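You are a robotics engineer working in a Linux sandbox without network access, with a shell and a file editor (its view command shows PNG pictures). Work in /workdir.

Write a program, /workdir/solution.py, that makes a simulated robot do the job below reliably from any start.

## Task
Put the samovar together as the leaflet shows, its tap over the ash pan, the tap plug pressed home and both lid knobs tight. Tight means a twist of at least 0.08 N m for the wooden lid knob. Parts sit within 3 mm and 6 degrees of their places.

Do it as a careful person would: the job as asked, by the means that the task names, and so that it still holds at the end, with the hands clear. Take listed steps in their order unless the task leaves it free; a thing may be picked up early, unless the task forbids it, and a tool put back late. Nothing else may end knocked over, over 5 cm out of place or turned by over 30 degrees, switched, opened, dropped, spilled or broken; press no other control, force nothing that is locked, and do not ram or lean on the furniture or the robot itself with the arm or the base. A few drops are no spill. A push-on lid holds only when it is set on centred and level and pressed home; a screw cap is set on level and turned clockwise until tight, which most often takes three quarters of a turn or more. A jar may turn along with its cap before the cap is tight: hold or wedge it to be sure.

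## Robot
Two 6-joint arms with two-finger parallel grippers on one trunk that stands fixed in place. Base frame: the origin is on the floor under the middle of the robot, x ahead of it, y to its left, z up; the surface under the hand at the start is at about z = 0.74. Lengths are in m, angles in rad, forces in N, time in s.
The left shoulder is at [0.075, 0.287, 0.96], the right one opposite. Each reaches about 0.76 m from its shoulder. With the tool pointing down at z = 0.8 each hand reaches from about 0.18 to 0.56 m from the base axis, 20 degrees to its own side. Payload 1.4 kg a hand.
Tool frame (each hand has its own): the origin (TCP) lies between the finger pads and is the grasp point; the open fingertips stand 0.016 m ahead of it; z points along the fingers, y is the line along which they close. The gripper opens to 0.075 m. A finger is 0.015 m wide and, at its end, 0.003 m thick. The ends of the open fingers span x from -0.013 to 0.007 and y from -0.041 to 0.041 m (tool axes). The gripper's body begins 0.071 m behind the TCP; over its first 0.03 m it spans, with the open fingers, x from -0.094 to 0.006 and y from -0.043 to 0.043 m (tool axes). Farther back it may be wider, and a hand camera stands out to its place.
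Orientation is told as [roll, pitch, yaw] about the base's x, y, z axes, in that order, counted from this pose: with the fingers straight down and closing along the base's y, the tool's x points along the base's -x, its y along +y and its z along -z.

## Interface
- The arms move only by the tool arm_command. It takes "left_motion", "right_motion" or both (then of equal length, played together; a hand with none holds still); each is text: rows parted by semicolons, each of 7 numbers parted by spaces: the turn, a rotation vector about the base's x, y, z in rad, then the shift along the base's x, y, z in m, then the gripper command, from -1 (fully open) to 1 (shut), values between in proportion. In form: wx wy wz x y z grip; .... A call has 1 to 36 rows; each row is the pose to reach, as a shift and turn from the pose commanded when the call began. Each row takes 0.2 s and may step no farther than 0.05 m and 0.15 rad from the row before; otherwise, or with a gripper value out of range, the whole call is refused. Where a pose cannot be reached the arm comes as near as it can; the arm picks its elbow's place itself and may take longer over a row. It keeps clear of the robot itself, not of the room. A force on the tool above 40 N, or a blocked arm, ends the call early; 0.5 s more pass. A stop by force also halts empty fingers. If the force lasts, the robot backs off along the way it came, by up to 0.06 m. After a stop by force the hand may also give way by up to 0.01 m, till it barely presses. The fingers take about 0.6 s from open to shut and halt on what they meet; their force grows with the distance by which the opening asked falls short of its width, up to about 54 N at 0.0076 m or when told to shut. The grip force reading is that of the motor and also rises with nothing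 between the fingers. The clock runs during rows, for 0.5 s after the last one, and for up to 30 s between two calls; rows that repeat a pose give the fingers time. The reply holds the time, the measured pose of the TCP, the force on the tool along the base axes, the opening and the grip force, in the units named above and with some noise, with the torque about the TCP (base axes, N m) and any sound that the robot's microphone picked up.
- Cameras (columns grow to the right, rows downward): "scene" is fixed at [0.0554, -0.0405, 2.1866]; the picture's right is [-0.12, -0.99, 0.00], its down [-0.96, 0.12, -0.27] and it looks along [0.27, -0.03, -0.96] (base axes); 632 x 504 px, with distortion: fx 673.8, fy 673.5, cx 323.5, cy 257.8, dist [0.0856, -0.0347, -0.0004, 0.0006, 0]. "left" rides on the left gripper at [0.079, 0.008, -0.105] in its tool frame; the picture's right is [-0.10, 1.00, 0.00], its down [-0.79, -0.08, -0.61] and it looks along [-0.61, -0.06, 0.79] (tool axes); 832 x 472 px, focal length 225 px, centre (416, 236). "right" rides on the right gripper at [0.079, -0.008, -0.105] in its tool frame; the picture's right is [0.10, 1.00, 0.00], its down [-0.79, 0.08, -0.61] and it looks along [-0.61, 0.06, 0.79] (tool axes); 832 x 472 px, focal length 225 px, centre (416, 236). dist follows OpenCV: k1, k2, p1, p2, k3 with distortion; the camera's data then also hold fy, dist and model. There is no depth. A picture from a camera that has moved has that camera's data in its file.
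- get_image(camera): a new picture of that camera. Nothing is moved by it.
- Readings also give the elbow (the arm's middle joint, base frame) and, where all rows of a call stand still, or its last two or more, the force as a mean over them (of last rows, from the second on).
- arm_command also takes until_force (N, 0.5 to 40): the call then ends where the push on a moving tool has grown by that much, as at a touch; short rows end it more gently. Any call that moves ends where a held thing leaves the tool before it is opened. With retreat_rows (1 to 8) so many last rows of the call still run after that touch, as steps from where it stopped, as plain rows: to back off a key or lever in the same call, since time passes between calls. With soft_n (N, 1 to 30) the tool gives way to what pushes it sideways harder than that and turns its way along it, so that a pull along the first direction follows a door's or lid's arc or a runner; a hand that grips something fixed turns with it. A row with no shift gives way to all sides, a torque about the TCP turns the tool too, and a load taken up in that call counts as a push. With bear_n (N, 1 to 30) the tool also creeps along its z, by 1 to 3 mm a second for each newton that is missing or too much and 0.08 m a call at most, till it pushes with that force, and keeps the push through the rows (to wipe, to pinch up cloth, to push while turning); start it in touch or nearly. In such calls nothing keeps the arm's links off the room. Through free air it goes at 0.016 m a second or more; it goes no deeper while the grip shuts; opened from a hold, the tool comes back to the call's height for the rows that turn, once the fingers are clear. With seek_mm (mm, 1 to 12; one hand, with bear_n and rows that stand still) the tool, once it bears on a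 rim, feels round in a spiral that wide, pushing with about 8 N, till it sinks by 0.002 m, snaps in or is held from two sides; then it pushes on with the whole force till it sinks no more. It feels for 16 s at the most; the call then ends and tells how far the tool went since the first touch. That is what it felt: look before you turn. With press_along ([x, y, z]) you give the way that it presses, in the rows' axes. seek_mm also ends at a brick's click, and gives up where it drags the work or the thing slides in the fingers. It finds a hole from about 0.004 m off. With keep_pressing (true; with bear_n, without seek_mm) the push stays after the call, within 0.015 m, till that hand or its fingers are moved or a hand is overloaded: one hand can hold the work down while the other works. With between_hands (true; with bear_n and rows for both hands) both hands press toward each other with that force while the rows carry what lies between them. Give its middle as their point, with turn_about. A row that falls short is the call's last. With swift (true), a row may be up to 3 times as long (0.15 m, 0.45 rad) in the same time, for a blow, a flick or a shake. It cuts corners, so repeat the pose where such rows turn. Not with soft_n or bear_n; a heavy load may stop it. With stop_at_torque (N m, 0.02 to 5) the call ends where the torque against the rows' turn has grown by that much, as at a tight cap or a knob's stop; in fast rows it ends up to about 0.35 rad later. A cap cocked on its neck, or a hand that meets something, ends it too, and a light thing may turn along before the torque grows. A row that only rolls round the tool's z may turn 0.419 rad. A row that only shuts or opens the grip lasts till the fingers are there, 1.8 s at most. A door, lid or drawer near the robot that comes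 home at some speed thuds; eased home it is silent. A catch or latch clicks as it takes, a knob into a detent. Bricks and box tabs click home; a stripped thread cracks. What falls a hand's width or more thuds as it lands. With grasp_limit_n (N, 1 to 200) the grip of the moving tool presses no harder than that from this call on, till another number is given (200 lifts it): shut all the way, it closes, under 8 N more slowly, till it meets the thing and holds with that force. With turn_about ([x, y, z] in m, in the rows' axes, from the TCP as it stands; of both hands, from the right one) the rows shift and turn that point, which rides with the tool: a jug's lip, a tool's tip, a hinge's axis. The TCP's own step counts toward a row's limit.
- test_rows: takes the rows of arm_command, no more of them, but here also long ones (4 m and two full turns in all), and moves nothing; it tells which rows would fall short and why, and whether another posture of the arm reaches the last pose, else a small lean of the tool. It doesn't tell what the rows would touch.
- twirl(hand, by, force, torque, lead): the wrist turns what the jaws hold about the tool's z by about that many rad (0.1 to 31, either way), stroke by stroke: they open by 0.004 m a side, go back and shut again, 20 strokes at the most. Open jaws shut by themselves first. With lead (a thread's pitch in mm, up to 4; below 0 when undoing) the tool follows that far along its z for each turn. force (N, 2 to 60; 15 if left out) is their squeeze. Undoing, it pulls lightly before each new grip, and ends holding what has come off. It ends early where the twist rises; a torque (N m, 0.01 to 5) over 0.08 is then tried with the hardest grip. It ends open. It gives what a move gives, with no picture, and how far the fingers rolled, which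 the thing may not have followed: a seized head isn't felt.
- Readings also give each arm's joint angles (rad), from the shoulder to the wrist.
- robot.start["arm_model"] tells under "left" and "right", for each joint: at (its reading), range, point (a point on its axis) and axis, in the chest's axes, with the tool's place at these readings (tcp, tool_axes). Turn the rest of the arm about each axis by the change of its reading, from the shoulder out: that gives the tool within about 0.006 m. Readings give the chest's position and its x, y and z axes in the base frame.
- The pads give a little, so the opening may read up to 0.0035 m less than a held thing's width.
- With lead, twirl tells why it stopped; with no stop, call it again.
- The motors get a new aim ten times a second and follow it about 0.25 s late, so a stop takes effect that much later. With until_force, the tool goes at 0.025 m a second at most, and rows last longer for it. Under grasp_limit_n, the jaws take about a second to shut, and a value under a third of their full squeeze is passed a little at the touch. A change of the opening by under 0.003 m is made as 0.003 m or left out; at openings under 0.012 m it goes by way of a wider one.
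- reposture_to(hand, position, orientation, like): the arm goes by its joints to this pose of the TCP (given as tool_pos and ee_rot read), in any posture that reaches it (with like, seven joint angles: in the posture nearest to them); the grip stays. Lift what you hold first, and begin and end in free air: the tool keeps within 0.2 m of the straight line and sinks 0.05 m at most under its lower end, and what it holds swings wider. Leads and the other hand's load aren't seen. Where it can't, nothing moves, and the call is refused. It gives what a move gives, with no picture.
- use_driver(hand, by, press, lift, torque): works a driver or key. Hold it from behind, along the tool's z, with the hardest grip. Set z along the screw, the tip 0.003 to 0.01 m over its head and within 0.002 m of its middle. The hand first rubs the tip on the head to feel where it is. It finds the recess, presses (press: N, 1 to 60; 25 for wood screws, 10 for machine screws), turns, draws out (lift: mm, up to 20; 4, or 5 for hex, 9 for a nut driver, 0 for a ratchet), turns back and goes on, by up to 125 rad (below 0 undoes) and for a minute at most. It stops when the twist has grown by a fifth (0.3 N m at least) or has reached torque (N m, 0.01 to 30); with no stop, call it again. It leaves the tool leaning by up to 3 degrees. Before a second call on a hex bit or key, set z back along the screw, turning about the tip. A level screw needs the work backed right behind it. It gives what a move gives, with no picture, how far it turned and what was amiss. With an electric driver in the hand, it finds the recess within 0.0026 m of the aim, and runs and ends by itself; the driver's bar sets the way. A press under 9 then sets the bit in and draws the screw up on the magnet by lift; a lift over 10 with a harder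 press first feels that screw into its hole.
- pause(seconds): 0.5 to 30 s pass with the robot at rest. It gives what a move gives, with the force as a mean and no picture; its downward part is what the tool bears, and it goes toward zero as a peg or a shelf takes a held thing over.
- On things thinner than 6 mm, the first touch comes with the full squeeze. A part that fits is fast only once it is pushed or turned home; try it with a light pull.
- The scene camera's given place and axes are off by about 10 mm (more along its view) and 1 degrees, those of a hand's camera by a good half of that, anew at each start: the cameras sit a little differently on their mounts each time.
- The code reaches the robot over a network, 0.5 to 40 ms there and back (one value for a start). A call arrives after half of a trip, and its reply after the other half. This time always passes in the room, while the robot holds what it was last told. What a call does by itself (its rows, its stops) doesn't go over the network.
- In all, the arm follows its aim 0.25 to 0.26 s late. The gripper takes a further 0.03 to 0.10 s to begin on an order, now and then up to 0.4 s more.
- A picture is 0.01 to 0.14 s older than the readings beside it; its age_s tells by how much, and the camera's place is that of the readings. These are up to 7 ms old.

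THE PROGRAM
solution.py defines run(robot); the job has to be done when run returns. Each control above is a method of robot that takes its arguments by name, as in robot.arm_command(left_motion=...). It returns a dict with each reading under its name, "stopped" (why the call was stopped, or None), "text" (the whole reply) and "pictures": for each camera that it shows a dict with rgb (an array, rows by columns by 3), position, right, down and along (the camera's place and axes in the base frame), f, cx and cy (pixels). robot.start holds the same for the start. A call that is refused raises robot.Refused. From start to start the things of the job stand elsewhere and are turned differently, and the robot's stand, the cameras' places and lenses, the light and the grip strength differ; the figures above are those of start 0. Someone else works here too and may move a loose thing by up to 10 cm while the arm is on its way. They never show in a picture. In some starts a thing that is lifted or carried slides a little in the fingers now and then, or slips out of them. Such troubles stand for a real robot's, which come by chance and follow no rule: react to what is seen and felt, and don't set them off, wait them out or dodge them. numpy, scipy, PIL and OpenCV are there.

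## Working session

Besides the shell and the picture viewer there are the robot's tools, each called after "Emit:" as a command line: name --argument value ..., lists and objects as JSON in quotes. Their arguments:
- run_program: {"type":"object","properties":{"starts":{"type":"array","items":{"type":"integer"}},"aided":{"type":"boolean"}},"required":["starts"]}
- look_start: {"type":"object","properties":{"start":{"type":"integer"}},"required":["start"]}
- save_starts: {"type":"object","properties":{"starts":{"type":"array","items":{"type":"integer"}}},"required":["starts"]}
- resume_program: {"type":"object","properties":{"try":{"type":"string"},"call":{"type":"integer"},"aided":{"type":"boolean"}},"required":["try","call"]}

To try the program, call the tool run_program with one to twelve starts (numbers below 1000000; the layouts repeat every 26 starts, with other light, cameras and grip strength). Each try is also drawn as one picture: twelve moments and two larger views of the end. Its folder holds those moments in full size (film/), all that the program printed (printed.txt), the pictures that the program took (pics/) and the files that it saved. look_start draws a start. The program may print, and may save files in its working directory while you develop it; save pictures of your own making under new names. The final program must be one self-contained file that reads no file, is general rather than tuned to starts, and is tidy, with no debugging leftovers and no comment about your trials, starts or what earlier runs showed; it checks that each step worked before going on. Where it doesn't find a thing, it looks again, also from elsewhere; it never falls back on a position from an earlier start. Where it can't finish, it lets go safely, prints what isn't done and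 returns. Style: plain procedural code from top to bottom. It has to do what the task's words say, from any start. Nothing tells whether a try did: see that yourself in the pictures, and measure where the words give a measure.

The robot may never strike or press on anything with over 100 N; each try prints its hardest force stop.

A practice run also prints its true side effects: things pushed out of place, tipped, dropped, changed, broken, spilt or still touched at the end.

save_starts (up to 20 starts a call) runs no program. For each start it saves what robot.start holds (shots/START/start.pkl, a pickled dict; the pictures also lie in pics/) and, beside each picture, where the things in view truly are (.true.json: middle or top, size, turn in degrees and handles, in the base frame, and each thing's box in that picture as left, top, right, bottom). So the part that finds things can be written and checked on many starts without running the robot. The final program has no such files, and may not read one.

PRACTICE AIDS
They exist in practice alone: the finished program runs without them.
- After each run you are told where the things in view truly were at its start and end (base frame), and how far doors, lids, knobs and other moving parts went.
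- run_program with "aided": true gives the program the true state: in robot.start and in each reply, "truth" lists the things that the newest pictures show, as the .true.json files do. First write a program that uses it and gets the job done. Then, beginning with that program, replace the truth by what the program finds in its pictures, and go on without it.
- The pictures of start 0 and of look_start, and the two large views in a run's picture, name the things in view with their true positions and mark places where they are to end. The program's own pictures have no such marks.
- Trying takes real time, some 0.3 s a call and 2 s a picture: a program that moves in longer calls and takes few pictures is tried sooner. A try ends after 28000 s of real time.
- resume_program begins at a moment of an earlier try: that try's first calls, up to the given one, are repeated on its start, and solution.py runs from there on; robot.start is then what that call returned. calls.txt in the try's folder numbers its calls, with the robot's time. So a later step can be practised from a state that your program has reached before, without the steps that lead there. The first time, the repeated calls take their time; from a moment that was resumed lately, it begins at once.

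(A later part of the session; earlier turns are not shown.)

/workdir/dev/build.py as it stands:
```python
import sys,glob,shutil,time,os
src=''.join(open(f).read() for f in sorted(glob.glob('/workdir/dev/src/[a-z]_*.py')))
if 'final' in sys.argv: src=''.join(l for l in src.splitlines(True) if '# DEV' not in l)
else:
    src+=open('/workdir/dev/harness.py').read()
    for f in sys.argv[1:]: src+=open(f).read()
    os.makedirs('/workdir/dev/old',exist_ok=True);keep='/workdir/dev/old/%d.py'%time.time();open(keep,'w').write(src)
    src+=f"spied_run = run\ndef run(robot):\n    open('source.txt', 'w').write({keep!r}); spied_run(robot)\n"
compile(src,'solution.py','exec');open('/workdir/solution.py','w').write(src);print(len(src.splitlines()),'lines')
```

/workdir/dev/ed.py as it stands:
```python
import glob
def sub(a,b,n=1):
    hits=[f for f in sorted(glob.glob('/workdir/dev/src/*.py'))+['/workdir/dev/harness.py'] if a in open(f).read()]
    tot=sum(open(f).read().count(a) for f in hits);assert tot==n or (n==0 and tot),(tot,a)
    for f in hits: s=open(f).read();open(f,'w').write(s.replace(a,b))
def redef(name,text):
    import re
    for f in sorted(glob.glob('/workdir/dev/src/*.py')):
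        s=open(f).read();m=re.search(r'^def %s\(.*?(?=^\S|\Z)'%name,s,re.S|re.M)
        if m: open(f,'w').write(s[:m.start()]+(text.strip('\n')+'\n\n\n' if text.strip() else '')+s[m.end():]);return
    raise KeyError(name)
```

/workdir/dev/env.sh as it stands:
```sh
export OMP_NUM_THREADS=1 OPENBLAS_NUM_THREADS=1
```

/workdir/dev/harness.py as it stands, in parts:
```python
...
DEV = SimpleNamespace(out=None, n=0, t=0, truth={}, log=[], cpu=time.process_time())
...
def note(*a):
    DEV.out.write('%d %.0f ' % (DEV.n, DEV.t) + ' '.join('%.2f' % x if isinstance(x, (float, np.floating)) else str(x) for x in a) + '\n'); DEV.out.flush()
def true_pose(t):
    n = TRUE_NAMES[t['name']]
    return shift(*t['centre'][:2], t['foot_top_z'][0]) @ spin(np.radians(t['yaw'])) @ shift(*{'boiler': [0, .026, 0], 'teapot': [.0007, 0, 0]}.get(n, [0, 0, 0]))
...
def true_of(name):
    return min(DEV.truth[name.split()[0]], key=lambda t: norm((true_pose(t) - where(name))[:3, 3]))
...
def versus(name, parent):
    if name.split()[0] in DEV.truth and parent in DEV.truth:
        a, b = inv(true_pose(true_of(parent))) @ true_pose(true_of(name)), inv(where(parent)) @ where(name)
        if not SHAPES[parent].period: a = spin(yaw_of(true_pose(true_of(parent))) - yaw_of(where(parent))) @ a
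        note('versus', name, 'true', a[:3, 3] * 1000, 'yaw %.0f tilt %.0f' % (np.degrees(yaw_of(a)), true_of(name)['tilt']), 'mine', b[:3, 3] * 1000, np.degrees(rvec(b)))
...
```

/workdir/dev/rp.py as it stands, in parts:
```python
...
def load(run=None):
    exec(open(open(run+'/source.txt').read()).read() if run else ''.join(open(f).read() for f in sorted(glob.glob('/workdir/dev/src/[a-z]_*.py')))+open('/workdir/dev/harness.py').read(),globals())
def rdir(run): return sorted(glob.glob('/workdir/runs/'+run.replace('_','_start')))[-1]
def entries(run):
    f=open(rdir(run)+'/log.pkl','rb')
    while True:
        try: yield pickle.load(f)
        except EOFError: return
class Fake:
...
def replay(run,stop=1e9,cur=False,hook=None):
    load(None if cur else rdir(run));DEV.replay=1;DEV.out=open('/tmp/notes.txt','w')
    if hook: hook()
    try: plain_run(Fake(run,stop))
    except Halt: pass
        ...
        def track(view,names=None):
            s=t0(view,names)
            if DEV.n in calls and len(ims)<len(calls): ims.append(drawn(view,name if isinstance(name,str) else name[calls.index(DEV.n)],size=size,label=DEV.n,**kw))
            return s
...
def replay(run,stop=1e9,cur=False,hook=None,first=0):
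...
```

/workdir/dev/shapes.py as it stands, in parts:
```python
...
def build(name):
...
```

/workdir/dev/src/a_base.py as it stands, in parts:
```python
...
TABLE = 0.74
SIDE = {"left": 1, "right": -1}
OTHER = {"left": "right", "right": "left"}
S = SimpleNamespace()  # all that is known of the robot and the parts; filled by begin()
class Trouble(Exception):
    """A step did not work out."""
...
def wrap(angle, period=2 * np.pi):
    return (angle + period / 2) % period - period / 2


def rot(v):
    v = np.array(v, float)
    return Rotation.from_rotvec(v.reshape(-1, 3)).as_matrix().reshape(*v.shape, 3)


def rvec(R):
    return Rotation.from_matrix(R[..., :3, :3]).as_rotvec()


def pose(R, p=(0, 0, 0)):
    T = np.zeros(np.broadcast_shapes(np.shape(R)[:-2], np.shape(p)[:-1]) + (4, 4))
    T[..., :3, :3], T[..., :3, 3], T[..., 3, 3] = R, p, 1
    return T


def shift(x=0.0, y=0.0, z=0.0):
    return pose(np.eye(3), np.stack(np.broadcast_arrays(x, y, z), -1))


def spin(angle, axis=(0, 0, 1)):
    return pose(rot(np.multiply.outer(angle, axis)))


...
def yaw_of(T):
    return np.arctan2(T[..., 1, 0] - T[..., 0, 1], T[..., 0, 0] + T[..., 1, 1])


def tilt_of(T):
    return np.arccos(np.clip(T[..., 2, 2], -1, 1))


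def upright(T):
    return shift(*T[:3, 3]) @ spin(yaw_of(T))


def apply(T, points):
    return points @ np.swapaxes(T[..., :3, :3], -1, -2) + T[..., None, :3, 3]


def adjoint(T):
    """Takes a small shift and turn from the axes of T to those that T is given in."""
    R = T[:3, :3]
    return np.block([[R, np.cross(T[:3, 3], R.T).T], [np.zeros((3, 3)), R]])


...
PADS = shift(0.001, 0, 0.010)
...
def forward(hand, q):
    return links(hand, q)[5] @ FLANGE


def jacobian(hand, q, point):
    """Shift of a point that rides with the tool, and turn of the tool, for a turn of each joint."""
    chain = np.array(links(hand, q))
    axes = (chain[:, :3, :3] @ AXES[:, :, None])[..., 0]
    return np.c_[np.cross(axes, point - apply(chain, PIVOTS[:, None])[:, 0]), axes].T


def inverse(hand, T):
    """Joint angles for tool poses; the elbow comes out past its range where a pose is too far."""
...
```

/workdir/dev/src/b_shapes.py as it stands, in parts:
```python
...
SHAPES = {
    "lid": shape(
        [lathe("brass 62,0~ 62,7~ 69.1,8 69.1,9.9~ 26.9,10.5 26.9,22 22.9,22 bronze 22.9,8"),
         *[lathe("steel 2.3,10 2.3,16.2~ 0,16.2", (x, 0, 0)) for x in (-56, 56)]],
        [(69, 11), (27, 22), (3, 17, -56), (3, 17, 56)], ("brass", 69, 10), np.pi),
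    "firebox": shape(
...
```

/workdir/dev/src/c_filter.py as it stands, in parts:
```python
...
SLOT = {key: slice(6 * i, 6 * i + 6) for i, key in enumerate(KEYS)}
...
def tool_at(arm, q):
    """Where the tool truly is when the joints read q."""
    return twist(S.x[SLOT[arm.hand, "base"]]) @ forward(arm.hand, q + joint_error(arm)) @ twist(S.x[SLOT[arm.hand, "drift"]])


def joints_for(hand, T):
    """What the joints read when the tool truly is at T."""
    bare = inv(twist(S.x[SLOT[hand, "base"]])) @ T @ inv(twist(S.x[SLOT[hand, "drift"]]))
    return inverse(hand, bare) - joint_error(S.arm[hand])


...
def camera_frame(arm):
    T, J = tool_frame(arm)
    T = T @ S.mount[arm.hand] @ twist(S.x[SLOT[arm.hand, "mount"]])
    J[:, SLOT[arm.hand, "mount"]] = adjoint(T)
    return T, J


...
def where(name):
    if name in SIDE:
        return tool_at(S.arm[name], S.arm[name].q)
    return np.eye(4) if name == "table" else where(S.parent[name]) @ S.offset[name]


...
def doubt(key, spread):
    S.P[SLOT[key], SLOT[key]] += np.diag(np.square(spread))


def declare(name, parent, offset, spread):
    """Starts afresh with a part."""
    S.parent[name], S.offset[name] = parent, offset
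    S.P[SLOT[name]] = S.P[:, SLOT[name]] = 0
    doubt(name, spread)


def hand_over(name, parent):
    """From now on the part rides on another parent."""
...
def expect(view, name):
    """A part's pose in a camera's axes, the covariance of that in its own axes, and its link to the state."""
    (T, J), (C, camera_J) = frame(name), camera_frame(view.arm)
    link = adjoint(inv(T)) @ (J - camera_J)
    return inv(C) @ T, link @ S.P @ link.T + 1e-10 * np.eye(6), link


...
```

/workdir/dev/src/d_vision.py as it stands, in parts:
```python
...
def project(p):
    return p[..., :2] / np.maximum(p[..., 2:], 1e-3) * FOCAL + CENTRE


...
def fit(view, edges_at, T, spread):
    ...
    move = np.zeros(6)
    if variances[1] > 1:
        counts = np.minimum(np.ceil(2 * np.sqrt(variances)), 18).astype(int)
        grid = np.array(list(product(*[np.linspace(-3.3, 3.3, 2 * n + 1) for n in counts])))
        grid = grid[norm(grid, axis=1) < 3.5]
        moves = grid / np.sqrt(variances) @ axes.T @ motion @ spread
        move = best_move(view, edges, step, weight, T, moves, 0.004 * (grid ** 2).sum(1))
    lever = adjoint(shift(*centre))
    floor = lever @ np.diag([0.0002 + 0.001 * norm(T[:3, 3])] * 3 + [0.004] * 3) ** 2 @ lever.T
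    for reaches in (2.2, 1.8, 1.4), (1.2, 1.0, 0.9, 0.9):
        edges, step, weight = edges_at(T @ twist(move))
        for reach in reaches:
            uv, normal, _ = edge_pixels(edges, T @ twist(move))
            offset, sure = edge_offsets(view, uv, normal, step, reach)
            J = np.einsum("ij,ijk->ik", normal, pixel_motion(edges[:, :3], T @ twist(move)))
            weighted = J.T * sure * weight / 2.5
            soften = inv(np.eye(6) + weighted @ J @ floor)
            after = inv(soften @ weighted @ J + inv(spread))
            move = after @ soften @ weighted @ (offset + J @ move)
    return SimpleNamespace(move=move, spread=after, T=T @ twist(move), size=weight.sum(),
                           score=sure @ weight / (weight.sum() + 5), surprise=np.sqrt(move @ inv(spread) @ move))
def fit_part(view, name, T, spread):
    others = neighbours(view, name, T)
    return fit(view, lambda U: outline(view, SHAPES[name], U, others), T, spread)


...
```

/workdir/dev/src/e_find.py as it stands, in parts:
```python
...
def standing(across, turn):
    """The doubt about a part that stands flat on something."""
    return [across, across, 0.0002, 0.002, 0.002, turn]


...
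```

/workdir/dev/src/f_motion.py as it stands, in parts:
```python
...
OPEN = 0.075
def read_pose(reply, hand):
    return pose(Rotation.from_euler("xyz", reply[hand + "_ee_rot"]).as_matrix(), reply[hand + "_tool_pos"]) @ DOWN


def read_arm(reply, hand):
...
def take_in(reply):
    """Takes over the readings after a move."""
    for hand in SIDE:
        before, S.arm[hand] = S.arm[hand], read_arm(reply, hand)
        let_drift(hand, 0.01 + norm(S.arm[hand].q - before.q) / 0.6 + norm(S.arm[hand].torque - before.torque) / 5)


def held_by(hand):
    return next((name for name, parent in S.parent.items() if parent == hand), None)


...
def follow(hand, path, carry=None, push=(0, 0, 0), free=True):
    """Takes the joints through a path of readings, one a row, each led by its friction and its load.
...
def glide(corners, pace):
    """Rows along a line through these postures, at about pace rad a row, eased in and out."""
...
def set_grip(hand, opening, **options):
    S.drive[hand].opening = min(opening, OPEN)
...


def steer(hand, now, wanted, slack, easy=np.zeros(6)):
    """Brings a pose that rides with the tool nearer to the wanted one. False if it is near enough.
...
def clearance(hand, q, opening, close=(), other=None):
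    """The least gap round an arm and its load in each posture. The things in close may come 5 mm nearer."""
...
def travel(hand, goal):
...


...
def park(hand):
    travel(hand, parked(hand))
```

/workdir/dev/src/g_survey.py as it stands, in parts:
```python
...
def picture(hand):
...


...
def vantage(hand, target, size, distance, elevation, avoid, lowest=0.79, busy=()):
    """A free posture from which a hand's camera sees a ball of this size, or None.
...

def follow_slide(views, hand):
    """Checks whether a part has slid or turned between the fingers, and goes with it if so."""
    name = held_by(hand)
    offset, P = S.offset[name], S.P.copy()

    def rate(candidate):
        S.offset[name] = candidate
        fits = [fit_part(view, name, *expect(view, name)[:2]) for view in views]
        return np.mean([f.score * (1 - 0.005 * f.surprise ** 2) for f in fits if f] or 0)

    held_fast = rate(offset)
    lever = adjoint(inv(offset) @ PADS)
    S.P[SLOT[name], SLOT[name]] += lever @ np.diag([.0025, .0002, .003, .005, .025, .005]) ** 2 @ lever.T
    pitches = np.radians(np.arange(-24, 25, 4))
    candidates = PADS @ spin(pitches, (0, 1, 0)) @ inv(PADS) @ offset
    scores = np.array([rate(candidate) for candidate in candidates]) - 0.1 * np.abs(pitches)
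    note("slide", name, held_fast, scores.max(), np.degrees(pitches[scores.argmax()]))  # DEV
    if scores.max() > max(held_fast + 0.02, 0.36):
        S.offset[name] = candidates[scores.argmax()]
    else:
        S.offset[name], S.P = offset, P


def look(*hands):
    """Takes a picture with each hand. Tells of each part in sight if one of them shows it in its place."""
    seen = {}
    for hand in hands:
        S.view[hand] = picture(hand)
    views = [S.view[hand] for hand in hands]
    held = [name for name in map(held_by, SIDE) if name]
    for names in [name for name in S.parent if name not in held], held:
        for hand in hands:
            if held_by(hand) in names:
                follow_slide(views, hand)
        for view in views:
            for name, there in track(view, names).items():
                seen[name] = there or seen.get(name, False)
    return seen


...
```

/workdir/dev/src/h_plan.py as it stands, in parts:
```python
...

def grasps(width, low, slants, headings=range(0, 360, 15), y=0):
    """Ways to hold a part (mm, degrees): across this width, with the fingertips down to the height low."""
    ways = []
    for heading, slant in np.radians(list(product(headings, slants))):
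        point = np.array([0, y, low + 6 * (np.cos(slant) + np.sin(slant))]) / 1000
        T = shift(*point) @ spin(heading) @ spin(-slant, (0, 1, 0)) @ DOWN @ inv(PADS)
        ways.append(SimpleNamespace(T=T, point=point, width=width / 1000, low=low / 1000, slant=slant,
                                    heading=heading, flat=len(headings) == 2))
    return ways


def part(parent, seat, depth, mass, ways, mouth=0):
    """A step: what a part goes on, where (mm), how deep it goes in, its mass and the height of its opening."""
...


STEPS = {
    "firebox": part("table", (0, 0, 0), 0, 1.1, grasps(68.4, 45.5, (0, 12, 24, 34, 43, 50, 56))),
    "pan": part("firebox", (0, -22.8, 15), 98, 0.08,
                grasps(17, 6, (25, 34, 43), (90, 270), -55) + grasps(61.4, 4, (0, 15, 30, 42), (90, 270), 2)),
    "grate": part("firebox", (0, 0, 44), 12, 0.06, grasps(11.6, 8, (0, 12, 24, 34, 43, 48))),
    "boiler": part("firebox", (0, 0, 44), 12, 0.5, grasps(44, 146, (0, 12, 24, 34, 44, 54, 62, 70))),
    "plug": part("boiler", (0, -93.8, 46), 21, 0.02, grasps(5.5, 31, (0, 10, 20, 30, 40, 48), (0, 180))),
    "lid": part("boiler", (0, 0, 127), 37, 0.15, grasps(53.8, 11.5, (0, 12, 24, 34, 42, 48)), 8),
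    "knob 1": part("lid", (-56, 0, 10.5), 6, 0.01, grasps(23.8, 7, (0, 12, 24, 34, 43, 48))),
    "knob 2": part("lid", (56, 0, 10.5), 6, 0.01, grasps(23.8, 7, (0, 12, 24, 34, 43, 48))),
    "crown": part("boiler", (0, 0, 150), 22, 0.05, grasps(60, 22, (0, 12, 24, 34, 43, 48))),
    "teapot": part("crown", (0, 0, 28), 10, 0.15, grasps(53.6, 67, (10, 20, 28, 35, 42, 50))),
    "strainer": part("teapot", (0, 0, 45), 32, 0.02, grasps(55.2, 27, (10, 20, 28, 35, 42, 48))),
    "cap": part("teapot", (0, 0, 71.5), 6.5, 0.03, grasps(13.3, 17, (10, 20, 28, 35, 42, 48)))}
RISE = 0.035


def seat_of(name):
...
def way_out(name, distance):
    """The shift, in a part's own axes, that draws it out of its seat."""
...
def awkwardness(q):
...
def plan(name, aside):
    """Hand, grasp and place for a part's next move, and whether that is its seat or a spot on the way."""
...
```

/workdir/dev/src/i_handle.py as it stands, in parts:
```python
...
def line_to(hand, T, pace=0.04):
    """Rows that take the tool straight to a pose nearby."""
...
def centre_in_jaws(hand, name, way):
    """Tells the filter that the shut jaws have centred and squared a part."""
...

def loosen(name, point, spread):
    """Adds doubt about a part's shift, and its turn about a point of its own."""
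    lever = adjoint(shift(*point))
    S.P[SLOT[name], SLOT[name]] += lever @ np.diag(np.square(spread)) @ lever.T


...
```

View /tmp/a.png

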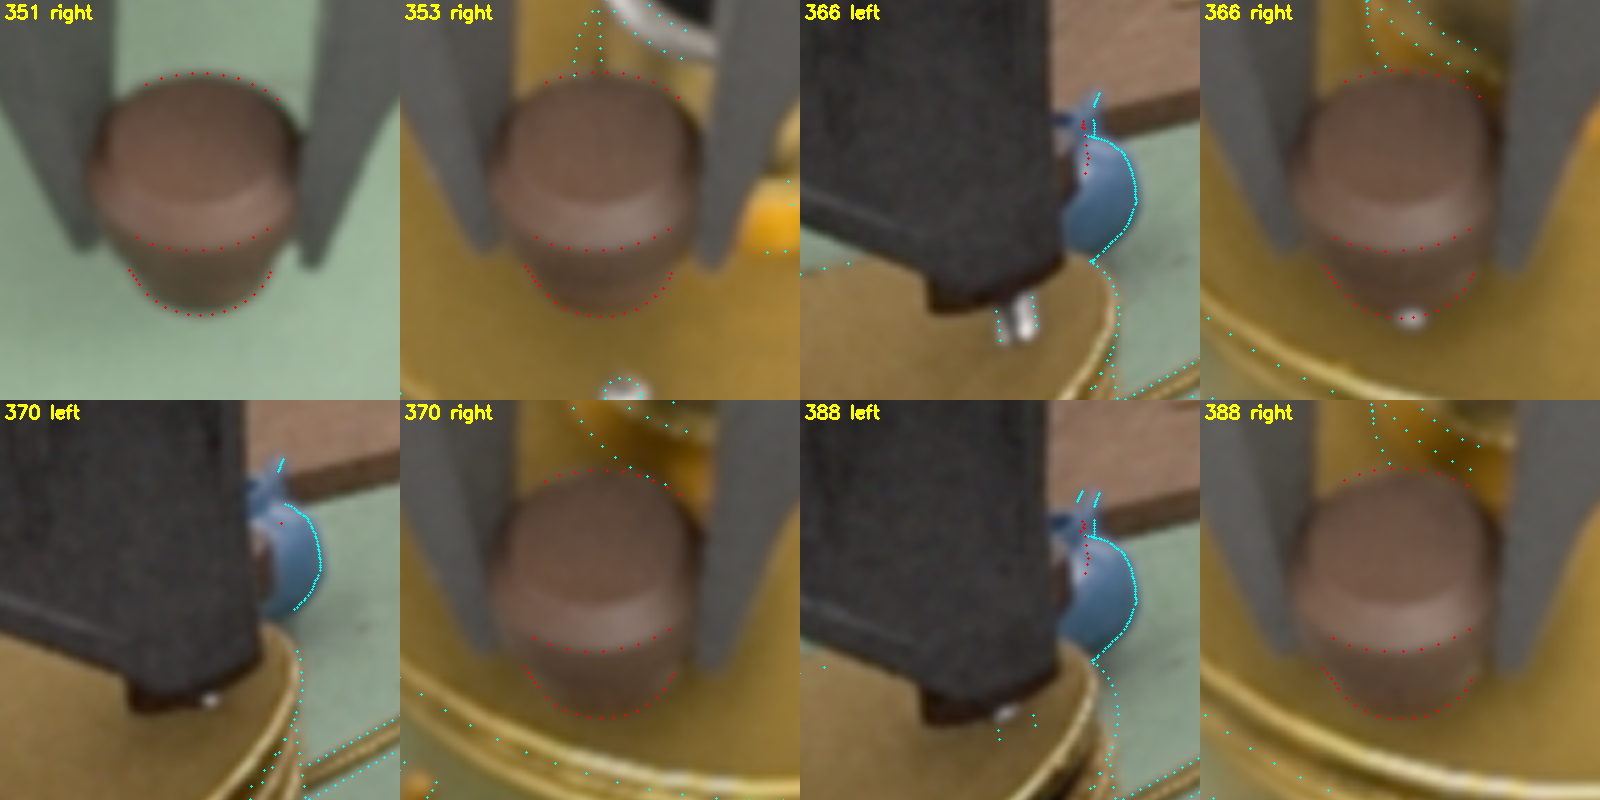

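```bash
cd /workdir/dev; . env.sh; cat >> rp.py <<'E'
def mkstate(run,n):
    replay(run,n,first=n-1);pickle.dump({k: v for k, v in vars(S).items() if k not in ('robot', 'view', 'views')}, open(rdir(run)+'/mid_%d.pkl' % n, 'wb'))
E
cat > mid.sh <<'E'
# mid.sh RUN CALL experiment.py : the experiment defines trial()
[ -f /workdir/runs/${1/_/_start}/mid_$2.pkl ] || python -c "exec(open('rp.py').read());mkstate('$1',$2)"
cat > /tmp/res.py <<X
DEV.n = $2
def tell(*names, camera=None):
    if camera: S.robot.get_image(camera=camera)
    note('TRUE', *['%s %s yaw %.0f tilt %.0f;' % (n, true_pose(true_of(n))[:3, 3] * 1000 - [0, 0, 740], true_of(n)['yaw'], true_of(n)['tilt']) for n in names if n.split()[0] in DEV.fresh])
def plain_run(robot):
    vars(S).update(pickle.load(open('/workdir/runs/${1/_/_start}/mid_$2.pkl', 'rb')), robot=robot, view={}); trial()
X
python build.py /tmp/res.py $3
E
chmod +x mid.sh; cat > /tmp/x.py <<'E'
def trial():
    tell('knob 1','lid','boiler',camera='left'); note(true_of('knob 1'))
    for k in range(5):
        r = S.robot.twirl(hand='right', by=3.0, force=15, torque=0.12, lead=1.0)
        note('q', (read_arm(r,'right').q-S.arm['right'].q)*1000, r['right_gripper_width']*1000)
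        tell('knob 1','lid','boiler',camera='right')
E
./mid.sh 014_0 370 /tmp/x.py
```

```text
1640 lines
```

Emit:
resume_program --try "014_start0" --call 370 --aided true

```text
start 0: the program ran to its end; ended at 615 s after 11 calls; force stops 0; side effects: sam knob1 on the floor; picture: runs/015_start0/film.png
truly, at the start (base frame, m): samovar firebox middle [0.51, -0.035, 0.768], turned -98.0 degrees; ash pan middle [0.306, -0.049, 0.752], turned -87.0 degrees; fire grate middle [0.363, 0.367, 0.75], turned -149.0 degrees; brass boiler middle [0.623, 0.202, 0.826], turned -94.0 degrees; boiler lid middle [0.538, -0.219, 0.751], turned 94.0 degrees; teapot crown middle [0.321, -0.151, 0.759], turned -98.0 degrees; enamel teapot middle [0.459, -0.499, 0.778], turned -99.0 degrees; tea strainer middle [0.274, -0.442, 0.756], turned 140.0 degrees; enamel teapot lid middle [0.407, -0.291, 0.754], turned -91.0 degrees; tap plug middle [0.392, 0.201, 0.769], turned -119.0 degrees; wooden lid knob middle [0.29, 0.215, 0.751], turned 28.0 degrees; wooden lid knob middle [0.307, 0.093, 0.751], turned 18.0 degrees; key block middle [0.392, 0.201, 0.748], turned -119.0 degrees
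truly, at the end (base frame, m): samovar firebox middle [0.355, -0.029, 0.768], turned -168.0 degrees; ash pan middle [0.346, 0.009, 0.766], turned -166.0 degrees; fire grate middle [0.371, 0.349, 0.75], turned -154.0 degrees; brass boiler middle [0.623, 0.202, 0.826], turned -94.0 degrees; boiler lid middle [0.347, -0.023, 0.801], turned -163.0 degrees; teapot crown middle [0.317, -0.221, 0.759], turned -128.0 degrees; enamel teapot middle [0.459, -0.499, 0.778], turned -99.0 degrees; tea strainer middle [0.274, -0.442, 0.756], turned 140.0 degrees; enamel teapot lid middle [0.407, -0.291, 0.754], turned -91.0 degrees; tap plug middle [0.392, 0.201, 0.769], turned -119.0 degrees; wooden lid knob middle [0.29, 0.215, 0.751], turned 28.0 degrees; key block middle [0.392, 0.201, 0.748], turned -119.0 degrees
calls 381 time 615.2 cpu 1
```

```bash
cd /workdir/dev; cut -c1-420 ../runs/015_start0/notes.txt
```

```text
371 0 TRUE knob 1 [301.0 -29.0 172.0] yaw -55 tilt 2; lid [347.0 -23.0 50.0] yaw -163 tilt 0; boiler [648.9 200.2 0.0] yaw -94 tilt 0;
371 0 {'name': 'wooden lid knob', 'centre': [0.301, -0.029, 0.924], 'size': [0.024, 0.024, 0.022], 'yaw': -55.0, 'tilt': 2, 'foot_top_z': [0.912, 0.935]}
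372 607 REPLY twirl the grip shut on nothing ['heard: thud, thud, thud, thud', 'fingers rolled: 0.07', 'strokes: 1', 'stopped: the grip shut on nothing']
372 607 q [-58.0 31.0 110.0 -74.0 6.0 642.0] 0.70
373 607 TRUE knob 1 [290.0 215.0 0.0] yaw 28 tilt 0; lid [347.0 -23.0 50.0] yaw -163 tilt 0; boiler [648.9 200.2 0.0] yaw -94 tilt 0;
374 609 REPLY twirl the jaws are shut, and hold nothing ['fingers rolled: 0.0', 'strokes: 0', 'stopped: the jaws are shut, and hold nothing']
374 609 q [-58.0 31.0 110.0 -74.0 6.0 642.0] 0.70
375 609 TRUE knob 1 [290.0 215.0 0.0] yaw 28 tilt 0; lid [347.0 -23.0 50.0] yaw -163 tilt 0; boiler [648.9 200.2 0.0] yaw -94 tilt 0;
376 611 REPLY twirl the jaws are shut, and hold nothing ['fingers rolled: 0.0', 'strokes: 0', 'stopped: the jaws are shut, and hold nothing']
376 611 q [-58.0 31.0 110.0 -74.0 6.0 642.0] 0.70
377 611 TRUE knob 1 [290.0 215.0 0.0] yaw 28 tilt 0; lid [347.0 -23.0 50.0] yaw -163 tilt 0; boiler [648.9 200.2 0.0] yaw -94 tilt 0;
378 613 REPLY twirl the jaws are shut, and hold nothing ['fingers rolled: 0.0', 'strokes: 0', 'stopped: the jaws are shut, and hold nothing']
378 613 q [-58.0 31.0 110.0 -74.0 6.0 642.0] 0.70
379 613 TRUE knob 1 [290.0 215.0 0.0] yaw 28 tilt 0; lid [347.0 -23.0 50.0] yaw -163 tilt 0; boiler [648.9 200.2 0.0] yaw -94 tilt 0;
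380 615 REPLY twirl the jaws are shut, and hold nothing ['fingers rolled: 0.0', 'strokes: 0', 'stopped: the jaws are shut, and hold nothing']
380 615 q [-58.0 31.0 110.0 -74.0 6.0 642.0] 0.70
381 615 TRUE knob 1 [290.0 215.0 0.0] yaw 28 tilt 0; lid [347.0 -23.0 50.0] yaw -163 tilt 0; boiler [648.9 200.2 0.0] yaw -94 tilt 0;
```

```bash
cd /workdir/dev; . env.sh; cat > t5.py <<'E'
exec(open('rp.py').read());load()
np.set_printoptions(formatter={'float':lambda x:'%.3f'%x})
for run in '011_0','011_3':
  X=[];Y=[]
  for i,e in enumerate(entries(run)):
    if i==0: aim={h:read_pose(e,h) for h in SIDE};continue
    if e[0]!='arm_command': continue
    if 'reach' in e[2]['text']: break
    h='left' if 'left_motion' in e[1] else 'right';row=np.array(e[1][h+'_motion'].split(';')[-1].split(),float);r=e[2]
    aim[h]=pose(rot(row[:3])@aim[h][:3,:3],aim[h][:3,3]+row[3:6])
    q=inverse(h,read_pose(r,h));tau=-jacobian(h,q,forward(h,q)[:3,3]).T@np.r_[r[h+'_force'],r[h+'_wrist_torque']]
    if h=='left': X.append(inverse(h,aim[h])-q);Y.append(tau)
  X=np.array(X);Y=np.array(Y)
  for j in range(6):
    p=np.polyfit(X[:,j],Y[:,j],1);print(j,p,np.std(Y[:,j]-np.polyval(p,X[:,j])).round(3),X[:,j].std().round(3))
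E
python t5.py
```

```text
0 [41.370 -0.043] 0.265 0.007
1 [9.044 -0.158] 0.977 0.021
2 [110.797 -0.041] 0.997 0.015
3 [19.690 0.043] 1.328 0.016
4 [1.456 0.074] 0.21 0.016
5 [5.312 -0.028] 0.166 0.015
0 [42.111 -0.016] 0.264 0.005
1 [35.655 -0.271] 1.197 0.032
2 [82.863 0.037] 1.186 0.017
3 [2.689 -0.131] 1.35 0.018
4 [8.101 -0.031] 0.209 0.022
5 [5.316 0.036] 0.174 0.016
```

```bash
cd /workdir/dev; . env.sh; cat > e1.py <<'E'
from ed import *
sub('''    floor = lever @ np.diag([0.0002 + 0.001 * norm(T[:3, 3])] * 3 + [0.004] * 3) ** 2 @ lever.T
''','''    floor = lever @ np.diag([0.0002 + 0.001 * norm(T[:3, 3])] * 3 + [0.004] * 3) ** 2 @ lever.T
    uv = project(apply(T, edges[:, :3]))
    depth_error = (centre - inv(T)[:3, 3]) * 0.25 / norm(uv.std(0))
    floor[:3, :3] += np.outer(depth_error, depth_error)
''')
redef('follow_slide','')
redef('look','''
def look(*hands):
    """Takes a picture with each hand. Tells of each standing part in sight if one of them shows it in its place."""
    seen = {}
    for hand in hands:
        S.view[hand] = picture(hand)
        for name, there in track(S.view[hand], [name for name in S.parent if S.parent[name] not in SIDE]).items():
            seen[name] = there or seen.get(name, False)
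    return seen
''')
sub('"pan": part("firebox", (0, -22.8, 15)','"pan": part("firebox", (0, -22.8, 14.3)')
sub('(0, 0, 127), 37','(0, 0, 128.7), 35.3')
sub('grasps(53.8, 11.5','grasps(55, 11.5')
sub('12, 0.5, grasps(44','12, 0.68, grasps(44')
sub("0, 10.5), 6, 0.01","0, 10.2), 6, 0.01",2)
E
python e1.py; python - <<'E'
s=open('src/i_handle.py').read()
head=s[:s.index('def loosen')]
open('src/i_handle.py','w').write(head+'''def follow_slide(views, name):
    """Checks whether a part has slid or turned between the fingers, and goes with it if so."""
    offset, P = S.offset[name], S.P.copy()

    def rate(candidate):
        S.offset[name] = candidate
        fits = [fit_part(view, name, *expect(view, name)[:2]) for view in views]
        return np.mean([f.score * (1 - 0.005 * f.surprise ** 2) for f in fits if f] or 0)

    held_fast = rate(offset)
    lever = adjoint(inv(offset) @ PADS)
    S.P[SLOT[name], SLOT[name]] += lever @ np.diag([.0007, .0002, .0007, .005, .025, .005]) ** 2 @ lever.T
    doubt(name, [0, 0, 0.003, 0, 0, 0])
    pitches = np.radians(np.arange(-20, 21, 4))
    candidates = PADS @ spin(pitches, (0, 1, 0)) @ inv(PADS) @ offset
    scores = np.array([rate(candidate) for candidate in candidates]) - 0.2 * np.abs(pitches)
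    note("slide", name, held_fast, scores.max(), np.degrees(pitches[scores.argmax()]))  # DEV
    slid = scores.max() > max(held_fast + 0.025, 0.36)
    if slid:
        S.offset[name] = candidates[scores.argmax()]
    else:
        S.offset[name], S.P = offset, P
    for view in views:
        if slid or view.arm.hand != S.parent[name]:
            track(view, [name])


def check_hold(hand, *cameras):
    """Takes pictures and makes sure of the part in a hand."""
    name, way = held_by(hand), S.drive[hand].way
    if S.arm[hand].opening < 0.6 * way.width:
        raise Trouble(f"the {name} slipped out")
    look(*cameras, hand)
    follow_slide([S.view[camera] for camera in (*cameras, hand)], name)
    note("hold", name, S.arm[hand].opening * 1000, (way.T @ S.offset[name])[:3, 3] * 1000, np.degrees(rvec(way.T @ S.offset[name])), "tilt", np.degrees(tilt_of(where(name))), "z", (where(name)[2, 3] - TABLE) * 1000, "mass", S.drive[hand].lag[12])  # DEV


def take_hold(hand, name, way):
    """Brings the fingers round a part and shuts them."""
    drive, form = S.drive[hand], SHAPES[name]
    over = way.top - way.low
    planned = upright(where(name))
    drive.opening, drive.way = min(way.width + 0.022, OPEN), way
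    travel(hand, joints_for(hand, shift(z=max(over + 0.02, RISE)) @ planned @ way.T))
    if S.parent[name] == "table":
        doubt(name, [0.002, 0.002, 0, 0, 0, 0.04 if form.period else 0])
    if not look(hand).get(name) or norm((where(name) - planned)[:3, 3]) > 0.015:
        S.missed[name] = 2
        raise Trouble(f"the {name} is not where it was")
    for height, slack in (over + 0.006, min(0.003, (drive.opening - way.width) / 5)), (0, 0.0015):
        follow(hand, line_to(hand, shift(z=height) @ upright(where(name)) @ way.T), free=height > 0)
        look(hand)
        for _ in range(3):
            if not steer(hand, where(hand) @ PADS, shift(z=height) @ upright(where(name)) @ way.T @ PADS,
                         [slack, slack, 0.003 if height else 0.0015, 0.02, 0.02, 0.05]):
                break
    set_grip(hand, 0)
    note("grip", name, S.arm[hand].opening * 1000, way.width * 1000, DEV.last[hand + "_grasp_force"])  # DEV
    if not -0.003 < S.arm[hand].opening - way.width < 0.003:
        raise Trouble(f"the fingers missed the {name}")


def pick(hand, name, way):
    drive = S.drive[hand]
    park(OTHER[hand])
    take_hold(hand, name, way)
    doubt(name, [0.001, 0.001, 0.0003, 0.012, 0.012, 0.03 if SHAPES[name].period else 0])
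    centre_in_jaws(hand, name, way)
    look(hand)
    hand_over(name, hand)
    drive.lag[12], drive.lag_doubt[12], drive.lag_doubt[:, 12] = STEPS[name].mass, 0, 0
    drive.lag_doubt[12, 12] = (0.2 * STEPS[name].mass) ** 2
    follow(hand, line_to(hand, shift(z=RISE) @ where(hand), 0.025), carry=1)
    check_hold(hand)


def bear(hand, force):
    """Stops carrying, and presses down with this force where the hand is."""
    follow(hand, [S.arm[hand].q] * 3, carry=0, push=(0, 0, -force), free=False)


def open_and_leave(hand, width):
    way = S.drive[hand].way
    set_grip(hand, way.width + width)
    follow(hand, line_to(hand, shift(z=way.top - way.low + 0.018) @ where(hand)))


def put_down(hand, name, spot):
    travel(hand, joints_for(hand, shift(z=RISE) @ spot @ inv(S.offset[name])))
    check_hold(hand)
    follow(hand, line_to(hand, shift(z=0.008) @ spot @ inv(S.offset[name])))
    steer(hand, where(name), shift(z=0.008) @ spot, [0.005, 0.005, 0.004, 0.03, 0.03, 0.06])
    path = line_to(hand, shift(z=TABLE - 0.003 - where(name)[2, 3]) @ where(hand), 0.012)
    follow(hand, path, carry=np.linspace(1, 0.7, len(path)), free=False)
    note("down", name, (where(name)[2, 3] - TABLE) * 1000, np.degrees(tilt_of(where(name))))  # DEV
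    bear(hand, 0)
    T = where(name)
    declare(name, "table", shift(*T[:2, 3], TABLE) @ spin(yaw_of(T)), standing(0.003, 0.05 if SHAPES[name].period else 0.001))
    open_and_leave(hand, 0.02)
    if not look(hand).get(name):
        S.missed[name] = 2
        raise Trouble(f"the {name} is not where it was put")


# ---------------------------------------------------------------- fitting the parts together

def nearest_seat(name):
    """A part's seat, turned as near to the part as its symmetry allows."""
    seat = seat_of(name)
    turn = yaw_of(inv(seat) @ where(name))
    return seat @ spin(turn - wrap(turn, SHAPES[name].period or 1e-6))


def off_seat(name):
    return inv(nearest_seat(name)) @ where(name)


def line_to_seat(hand, name, offset, pace=0.02):
    return line_to(hand, nearest_seat(name) @ offset @ inv(S.offset[name]), pace)


def unsettle(name, shifted=0.0005, turned=0.01):
    """A part and those under it may have moved a little in their seats."""
    if name != "table":
        doubt(name, [shifted, shifted, 0.0001, 0.001, 0.001, turned if SHAPES[name].period else 0])
        unsettle(S.parent[name], shifted / 2, turned / 2)


def line_up(hand, name, watchers, slack):
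    """Holds a part just over its seat, such that the shoulder alone takes it in. Gives that joint move for 1 mm."""
    step, mouth = STEPS[name], shift(z=STEPS[name].mouth)
    for _ in range(6):
        q = joints_for(hand, nearest_seat(name) @ shift(z=step.depth) @ inv(S.offset[name]))
        sink = -0.001 * np.eye(6)[1] / jacobian(hand, q, where(name)[:3, 3])[2, 1]
        wanted = tool_at(S.arm[hand], q - 5 * sink) @ S.offset[name]
        if not steer(hand, where(name) @ mouth, wanted @ mouth, [slack, slack, slack, 0.025, 0.025, 0.03], 2.5 * sink):
            break
        check_hold(hand, *watchers)
    versus(name, step.parent)  # DEV
    return sink


def lower_in(hand, name, watchers):
    step = STEPS[name]
    for _ in range(4):
        sink = line_up(hand, name, watchers, 0.0009)
        height = off_seat(name)[2, 3] - step.depth
        follow(hand, glide([S.arm[hand].q, S.arm[hand].q + (1000 * height + 5) * sink], 0.012), free=False)
        note("entered", off_seat(name)[:3, 3] * 1000)  # DEV
        follow(hand, line_to_seat(hand, name, shift(z=-0.002), 0.015), free=False)
        bear(hand, 3)
        unsettle(step.parent)
        look(*watchers, hand)
        versus(name, step.parent)  # DEV
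        if off_seat(name)[2, 3] < max(0.5 * step.depth, 0.0046):
            return
        follow(hand, line_to_seat(hand, name, shift(z=step.depth + 0.008)), carry=1)
        check_hold(hand, *watchers)
    raise Trouble(f"the {name} does not go in")


def slide_in(hand, name, watchers):
    nose = shift(y=0.06, z=0.01)
    for _ in range(4):
        for _ in range(6):
            if not steer(hand, where(name) @ nose, seat_of(name) @ shift(y=-0.103, z=0.002) @ nose,
                         [0.0013, 0.003, 0.0011, 0.025, 0.025, 0.025]):
                break
            check_hold(hand, *watchers)
        versus(name, "firebox")  # DEV
        follow(hand, line_to_seat(hand, name, shift(y=-0.085, z=0.0015)), free=False)
        unsettle("firebox")
        look(*watchers, hand)
        if off_seat(name)[1, 3] > -0.093:
            follow(hand, line_to_seat(hand, name, shift(y=-0.004, z=0.001)), free=False)
            follow(hand, line_to_seat(hand, name, shift(y=0.003), 0.01), free=False, push=1.5 * seat_of(name)[:3, 1])
            look(*watchers, hand)
            versus(name, "firebox")  # DEV
            if off_seat(name)[1, 3] > -0.004:
                return
        follow(hand, line_to_seat(hand, name, shift(y=-0.108, z=0.002)), free=False)
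        check_hold(hand, *watchers)
    raise Trouble("the pan does not go in")


def press_plug(hand):
    """Presses the plug home while the other hand holds the boiler down by its far rim."""
    helper = OTHER[hand]
    q = joints_for(helper, where("boiler") @ np.array([way.T for way in RIM_GRASPS]))
    costs = awkwardness(q) + 30 * np.maximum(0.03 - clearance(helper, q, 0.025, ["boiler"]), 0)
    note("rim", costs, clearance(helper, q, 0.025, ["boiler"]) * 1000)  # DEV
    take_hold(helper, "boiler", RIM_GRASPS[costs.argmin()])
    for who, force in (helper, 8), (hand, 15), (helper, 19), (hand, 24), (hand, 33), (hand, 15), (helper, 8), (hand, 3), (helper, 0):
        bear(who, force)
        note("press", who, force, off_seat("plug")[:3, 3] * 1000, DEV.last[who + "_force"]); S.robot.get_image(camera=hand); versus("plug", "boiler"); versus("boiler", "firebox")  # DEV
    open_and_leave(helper, 0.02)


def screw(hand, name):
    park(OTHER[hand])
    for _ in range(4):
        reply = S.robot.twirl(hand=hand, by=5.0, force=15, torque=0.12, lead=1.0)
        note("twirled", (read_arm(reply, hand).q - S.arm[hand].q) * 1000, reply[hand + "_gripper_width"] * 1000); S.robot.get_image(camera=hand); versus(name, "lid"); versus("lid", "boiler"); versus("boiler", "firebox")  # DEV
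        if reply["stopped"]:
            break
    S.drive[hand].aim = read_pose(reply, hand)
    S.drive[hand].lag_doubt[:6, :6] += 0.02 ** 2 * np.eye(6)
    take_in(reply)
    unsettle("lid", 0.001, 0.1)


def post_watcher(hand, name):
    """Brings the free hand's camera to where it sees a part go in. Gives the hands that watch."""
    step = STEPS[name]
    point = (0, -0.06, 0.02) if name == "pan" else (0, 0, step.depth + step.mouth)
    size = {"pan": 0.035, "boiler": 0.045}.get(name, np.clip(S.drive[hand].way.width / 2, 0.016, 0.03))
    busy = joints_for(hand, shift(z=[0, 0.03]) @ nearest_seat(name) @ inv(S.offset[name]))
    goal = vantage(OTHER[hand], apply(seat_of(name), np.array([point]))[0], size, 0.19, 0.35,
                   [camera_frame(S.arm[hand])[0][:3, 3]], busy=busy)
    if goal is None:
        return []
    travel(OTHER[hand], goal)
    return [OTHER[hand]]


def assemble(hand, name, seat):
    step, lift = STEPS[name], name == "pan"
    travel(hand, joints_for(hand, seat @ way_out(name, step.depth + 0.02) @ shift(z=0.01 * lift) @ inv(S.offset[name])))
    check_hold(hand)
    watchers = post_watcher(hand, name)
    check_hold(hand, *watchers)
    follow(hand, line_to_seat(hand, name, way_out(name, step.depth + 0.007) @ shift(z=0.002 * lift), 0.025))
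    check_hold(hand, *watchers)
    (slide_in if name == "pan" else lower_in)(hand, name, watchers)
    if name == "plug":
        press_plug(hand)
    if name.startswith("knob"):
        screw(hand, name)
    else:
        bear(hand, 0)
    T = inv(where(step.parent)) @ where(name)
    declare(name, step.parent, step.seat @ spin(yaw_of(T)), [.001, .001, .002, .015, .015, .03 if SHAPES[name].period else .001])
    open_and_leave(hand, 0.016)
    seen = look(*watchers, hand)
    note("placed", name, seen.get(name))  # DEV
    versus(name, step.parent)  # DEV


def move_once(name, aside=False):
    """Takes a part to its place, or to a spot from which it gets there. True in the first case."""
    hand, way, place, final = plan(name, aside)
    pick(hand, name, way)
    if final and name != "firebox":
        assemble(hand, name, place)
    else:
        put_down(hand, name, place)
    return final


''')
from ed import *
sub("def grasps(width, low, slants,","def grasps(width, low, top, slants,")
sub("with the fingertips down to the height low.","with the fingertips past the height top down to low.")
sub("low=low / 1000, slant=slant,\n                                    heading","low=low / 1000, top=top / 1000,\n                                    slant=slant, heading")
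for a,t in [("68.4, 45.5",56),("17, 6",24),("61.4, 4",24),("11.6, 8",21),("44, 146",172),("5.5, 31",50),("55, 11.5",22),("23.8, 7",22),("60, 22",38),("53.6, 67",77),("55.2, 27",33),("13.3, 17",29)]:
    sub("grasps(%s,"%a,"grasps(%s, %d,"%(a,t),0)
sub("RISE = 0.035\n","RIM_GRASPS = grasps(3.5, 118, 135, (0, 12, 24), (0, 180), 66.2)\nRISE = 0.035\n")
E
python build.py
```

```text
1687 lines
```

Emit:
run_program --starts '[0,2,3,4]' --aided true

```text
start 0: the program ran to its end; ended at 619 s after 416 calls; force stops 0; side effects: none; picture: runs/016_start0/film.png
truly, at the start (base frame, m): samovar firebox middle [0.51, -0.035, 0.768], turned -98.0 degrees; ash pan middle [0.306, -0.049, 0.752], turned -87.0 degrees; fire grate middle [0.363, 0.367, 0.75], turned -149.0 degrees; brass boiler middle [0.623, 0.202, 0.826], turned -94.0 degrees; boiler lid middle [0.538, -0.219, 0.751], turned 94.0 degrees; teapot crown middle [0.321, -0.151, 0.759], turned -98.0 degrees; enamel teapot middle [0.459, -0.499, 0.778], turned -99.0 degrees; tea strainer middle [0.274, -0.442, 0.756], turned 140.0 degrees; enamel teapot lid middle [0.407, -0.291, 0.754], turned -91.0 degrees; tap plug middle [0.392, 0.201, 0.769], turned -119.0 degrees; wooden lid knob middle [0.29, 0.215, 0.751], turned 28.0 degrees; wooden lid knob middle [0.307, 0.093, 0.751], turned 18.0 degrees; key block middle [0.392, 0.201, 0.748], turned -119.0 degrees
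truly, at the end (base frame, m): samovar firebox middle [0.372, -0.015, 0.768], turned -164.0 degrees; ash pan middle [0.368, 0.007, 0.766], turned -164.0 degrees; brass boiler middle [0.366, 0.009, 0.87], turned -165.0 degrees; boiler lid middle [0.371, -0.015, 0.924], turned -165.0 degrees; teapot crown middle [0.321, -0.151, 0.759], turned -98.0 degrees; enamel teapot middle [0.459, -0.499, 0.778], turned -99.0 degrees; tea strainer middle [0.274, -0.442, 0.756], turned 140.0 degrees; enamel teapot lid middle [0.407, -0.291, 0.754], turned -91.0 degrees; tap plug middle [0.349, 0.075, 0.857], turned -166.0 degrees; wooden lid knob middle [0.274, 0.138, 0.751], turned 105.0 degrees; wooden lid knob middle [0.317, -0.029, 0.937], turned -97.0 degrees; key block middle [0.392, 0.201, 0.748], turned -119.0 degrees
gauge [-5.5 3.2 -1.0] median 2.6 teapot(7mm -0deg) strainer(4mm -0deg) missing []
the right arm stopped: out of reach
TROUBLE the right arm stopped: out of reach
calls 416 time 618.7 cpu 81

start 2: the program ran to its end; ended at 406 s after 252 calls; force stops 0; side effects: sam boiler is still touched; sam key is still touched; picture: runs/016_start2/film.png
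truly, at the start (base frame, m): samovar firebox middle [0.542, 0.034, 0.768], turned -153.0 degrees; ash pan middle [0.388, 0.063, 0.752], turned -11.0 degrees; fire grate middle [0.397, 0.238, 0.75], turned 41.0 degrees; brass boiler middle [0.683, 0.406, 0.826], turned 68.0 degrees; boiler lid middle [0.522, -0.17, 0.751], turned -171.0 degrees; teapot crown middle [0.286, -0.018, 0.759], turned 18.0 degrees; enamel teapot middle [0.499, -0.379, 0.778], turned 149.0 degrees; tea strainer middle [0.386, -0.2, 0.756], turned 69.0 degrees; enamel teapot lid middle [0.329, -0.364, 0.754], turned -136.0 degrees; tap plug middle [0.296, 0.217, 0.769], turned -59.0 degrees; wooden lid knob middle [0.244, 0.109, 0.751], turned 145.0 degrees; wooden lid knob middle [0.289, 0.435, 0.751], turned 135.0 degrees; key block middle [0.296, 0.217, 0.748], turned -59.0 degrees
truly, at the end (base frame, m): samovar firebox middle [0.32, -0.025, 0.768], turned 165.0 degrees; ash pan middle [0.327, -0.002, 0.766], turned 165.0 degrees; brass boiler middle [0.326, 0.003, 0.87], turned 164.0 degrees; boiler lid middle [0.522, -0.17, 0.751], turned -171.0 degrees; teapot crown middle [0.286, -0.263, 0.759], turned 3.0 degrees; enamel teapot middle [0.499, -0.379, 0.778], turned 149.0 degrees; tea strainer middle [0.386, -0.2, 0.756], turned 69.0 degrees; enamel teapot lid middle [0.329, -0.364, 0.754], turned -136.0 degrees; tap plug middle [0.343, 0.068, 0.858], turned -14.0 degrees; wooden lid knob middle [0.244, 0.109, 0.751], turned 145.0 degrees; key block middle [0.299, 0.215, 0.748], turned -58.0 degrees
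gauge [-16.8 3.7 7.1] median 1.6 teapot(6mm 1deg) grate(4mm 0deg) missing []
the left arm stopped: out of reach
TROUBLE the left arm stopped: out of reach
calls 252 time 406.3 cpu 54

start 3: the program ran to its end; ended at 420 s after 283 calls; force stops 1, the hardest at 40 N; side effects: none; picture: runs/016_start3/film.png
truly, at the start (base frame, m): samovar firebox middle [0.518, 0.07, 0.768], turned 13.0 degrees; ash pan middle [0.3, 0.165, 0.752], turned 140.0 degrees; fire grate middle [0.541, 0.557, 0.75], turned 77.0 degrees; brass boiler middle [0.503, 0.281, 0.826], turned -100.0 degrees; boiler lid middle [0.581, -0.164, 0.751], turned 179.0 degrees; teapot crown middle [0.372, -0.011, 0.759], turned 65.0 degrees; enamel teapot middle [0.497, -0.358, 0.778], turned 46.0 degrees; tea strainer middle [0.381, -0.211, 0.756], turned 111.0 degrees; enamel teapot lid middle [0.278, -0.018, 0.754], turned 96.0 degrees; tap plug middle [0.492, 0.432, 0.769], turned -80.0 degrees; wooden lid knob middle [0.398, 0.525, 0.751], turned 59.0 degrees; wooden lid knob middle [0.327, 0.288, 0.751], turned 150.0 degrees; key block middle [0.492, 0.432, 0.748], turned -80.0 degrees
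truly, at the end (base frame, m): samovar firebox middle [0.328, 0.123, 0.768], turned -164.0 degrees; ash pan middle [0.321, 0.145, 0.766], turned -164.0 degrees; fire grate middle [0.329, 0.123, 0.794], turned 17.0 degrees; brass boiler middle [0.322, 0.146, 0.87], turned -167.0 degrees; boiler lid middle [0.581, -0.164, 0.751], turned 179.0 degrees; teapot crown middle [0.372, -0.011, 0.759], turned 65.0 degrees; enamel teapot middle [0.497, -0.358, 0.778], turned 46.0 degrees; tea strainer middle [0.381, -0.211, 0.756], turned 111.0 degrees; enamel teapot lid middle [0.278, -0.018, 0.754], turned 96.0 degrees; tap plug middle [0.306, 0.212, 0.857], turned -165.0 degrees; wooden lid knob middle [0.398, 0.525, 0.751], turned 59.0 degrees; wooden lid knob middle [0.395, 0.382, 0.751], turned -179.0 degrees; key block middle [0.492, 0.432, 0.748], turned -80.0 degrees
gauge [-7.0 0.5 -5.5] median 1.3 teapot(5mm -1deg) missing []
the left arm stopped: stopped in row 1 (left hand): the force on the tool passed its limit at 40 N (the readings are from after the stop); the commanded pose is now the measured one
TROUBLE the left arm stopped: stopped in row 1 (left hand): the force on the tool passed its limit at 40 N (the readings are from after the stop); the commanded pose is now the measured one
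calls 283 time 420.5 cpu 65

start 4: the program ran to its end; ended at 202 s after 115 calls; force stops 0; side effects: none; picture: runs/016_start4/film.png
truly, at the start (base frame, m): samovar firebox middle [0.523, -0.111, 0.768], turned -103.0 degrees; ash pan middle [0.295, 0.153, 0.752], turned -145.0 degrees; fire grate middle [0.406, 0.384, 0.75], turned 119.0 degrees; brass boiler middle [0.564, 0.145, 0.826], turned -80.0 degrees; boiler lid middle [0.515, -0.306, 0.751], turned -8.0 degrees; teapot crown middle [0.374, 0.009, 0.759], turned -12.0 degrees; enamel teapot middle [0.522, -0.473, 0.778], turned 163.0 degrees; tea strainer middle [0.323, -0.195, 0.756], turned -143.0 degrees; enamel teapot lid middle [0.331, -0.449, 0.754], turned 76.0 degrees; tap plug middle [0.342, 0.277, 0.769], turned -108.0 degrees; wooden lid knob middle [0.261, -0.087, 0.751], turned 115.0 degrees; wooden lid knob middle [0.283, 0.008, 0.751], turned -71.0 degrees; key block middle [0.342, 0.277, 0.748], turned -108.0 degrees
truly, at the end (base frame, m): samovar firebox middle [0.33, 0.049, 0.768], turned -164.0 degrees; ash pan middle [0.353, 0.468, 0.752], turned -58.0 degrees; fire grate middle [0.437, 0.328, 0.75], turned 119.0 degrees; brass boiler middle [0.564, 0.145, 0.826], turned -80.0 degrees; boiler lid middle [0.515, -0.306, 0.751], turned -8.0 degrees; teapot crown middle [0.436, 0.232, 0.759], turned 78.0 degrees; enamel teapot middle [0.522, -0.473, 0.778], turned 163.0 degrees; tea strainer middle [0.323, -0.195, 0.756], turned -143.0 degrees; enamel teapot lid middle [0.331, -0.449, 0.754], turned 76.0 degrees; tap plug middle [0.342, 0.277, 0.769], turned -108.0 degrees; wooden lid knob middle [0.261, -0.087, 0.751], turned 115.0 degrees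; wooden lid knob middle [0.273, 0.346, 0.751], turned 19.0 degrees; key block middle [0.342, 0.277, 0.748], turned -108.0 degrees
gauge [-9.8 0.0 -21.2] median 1.9 teapot(6mm -1deg) missing []
the left arm stopped: out of reach
TROUBLE the left arm stopped: out of reach
calls 115 time 202.0 cpu 33
```

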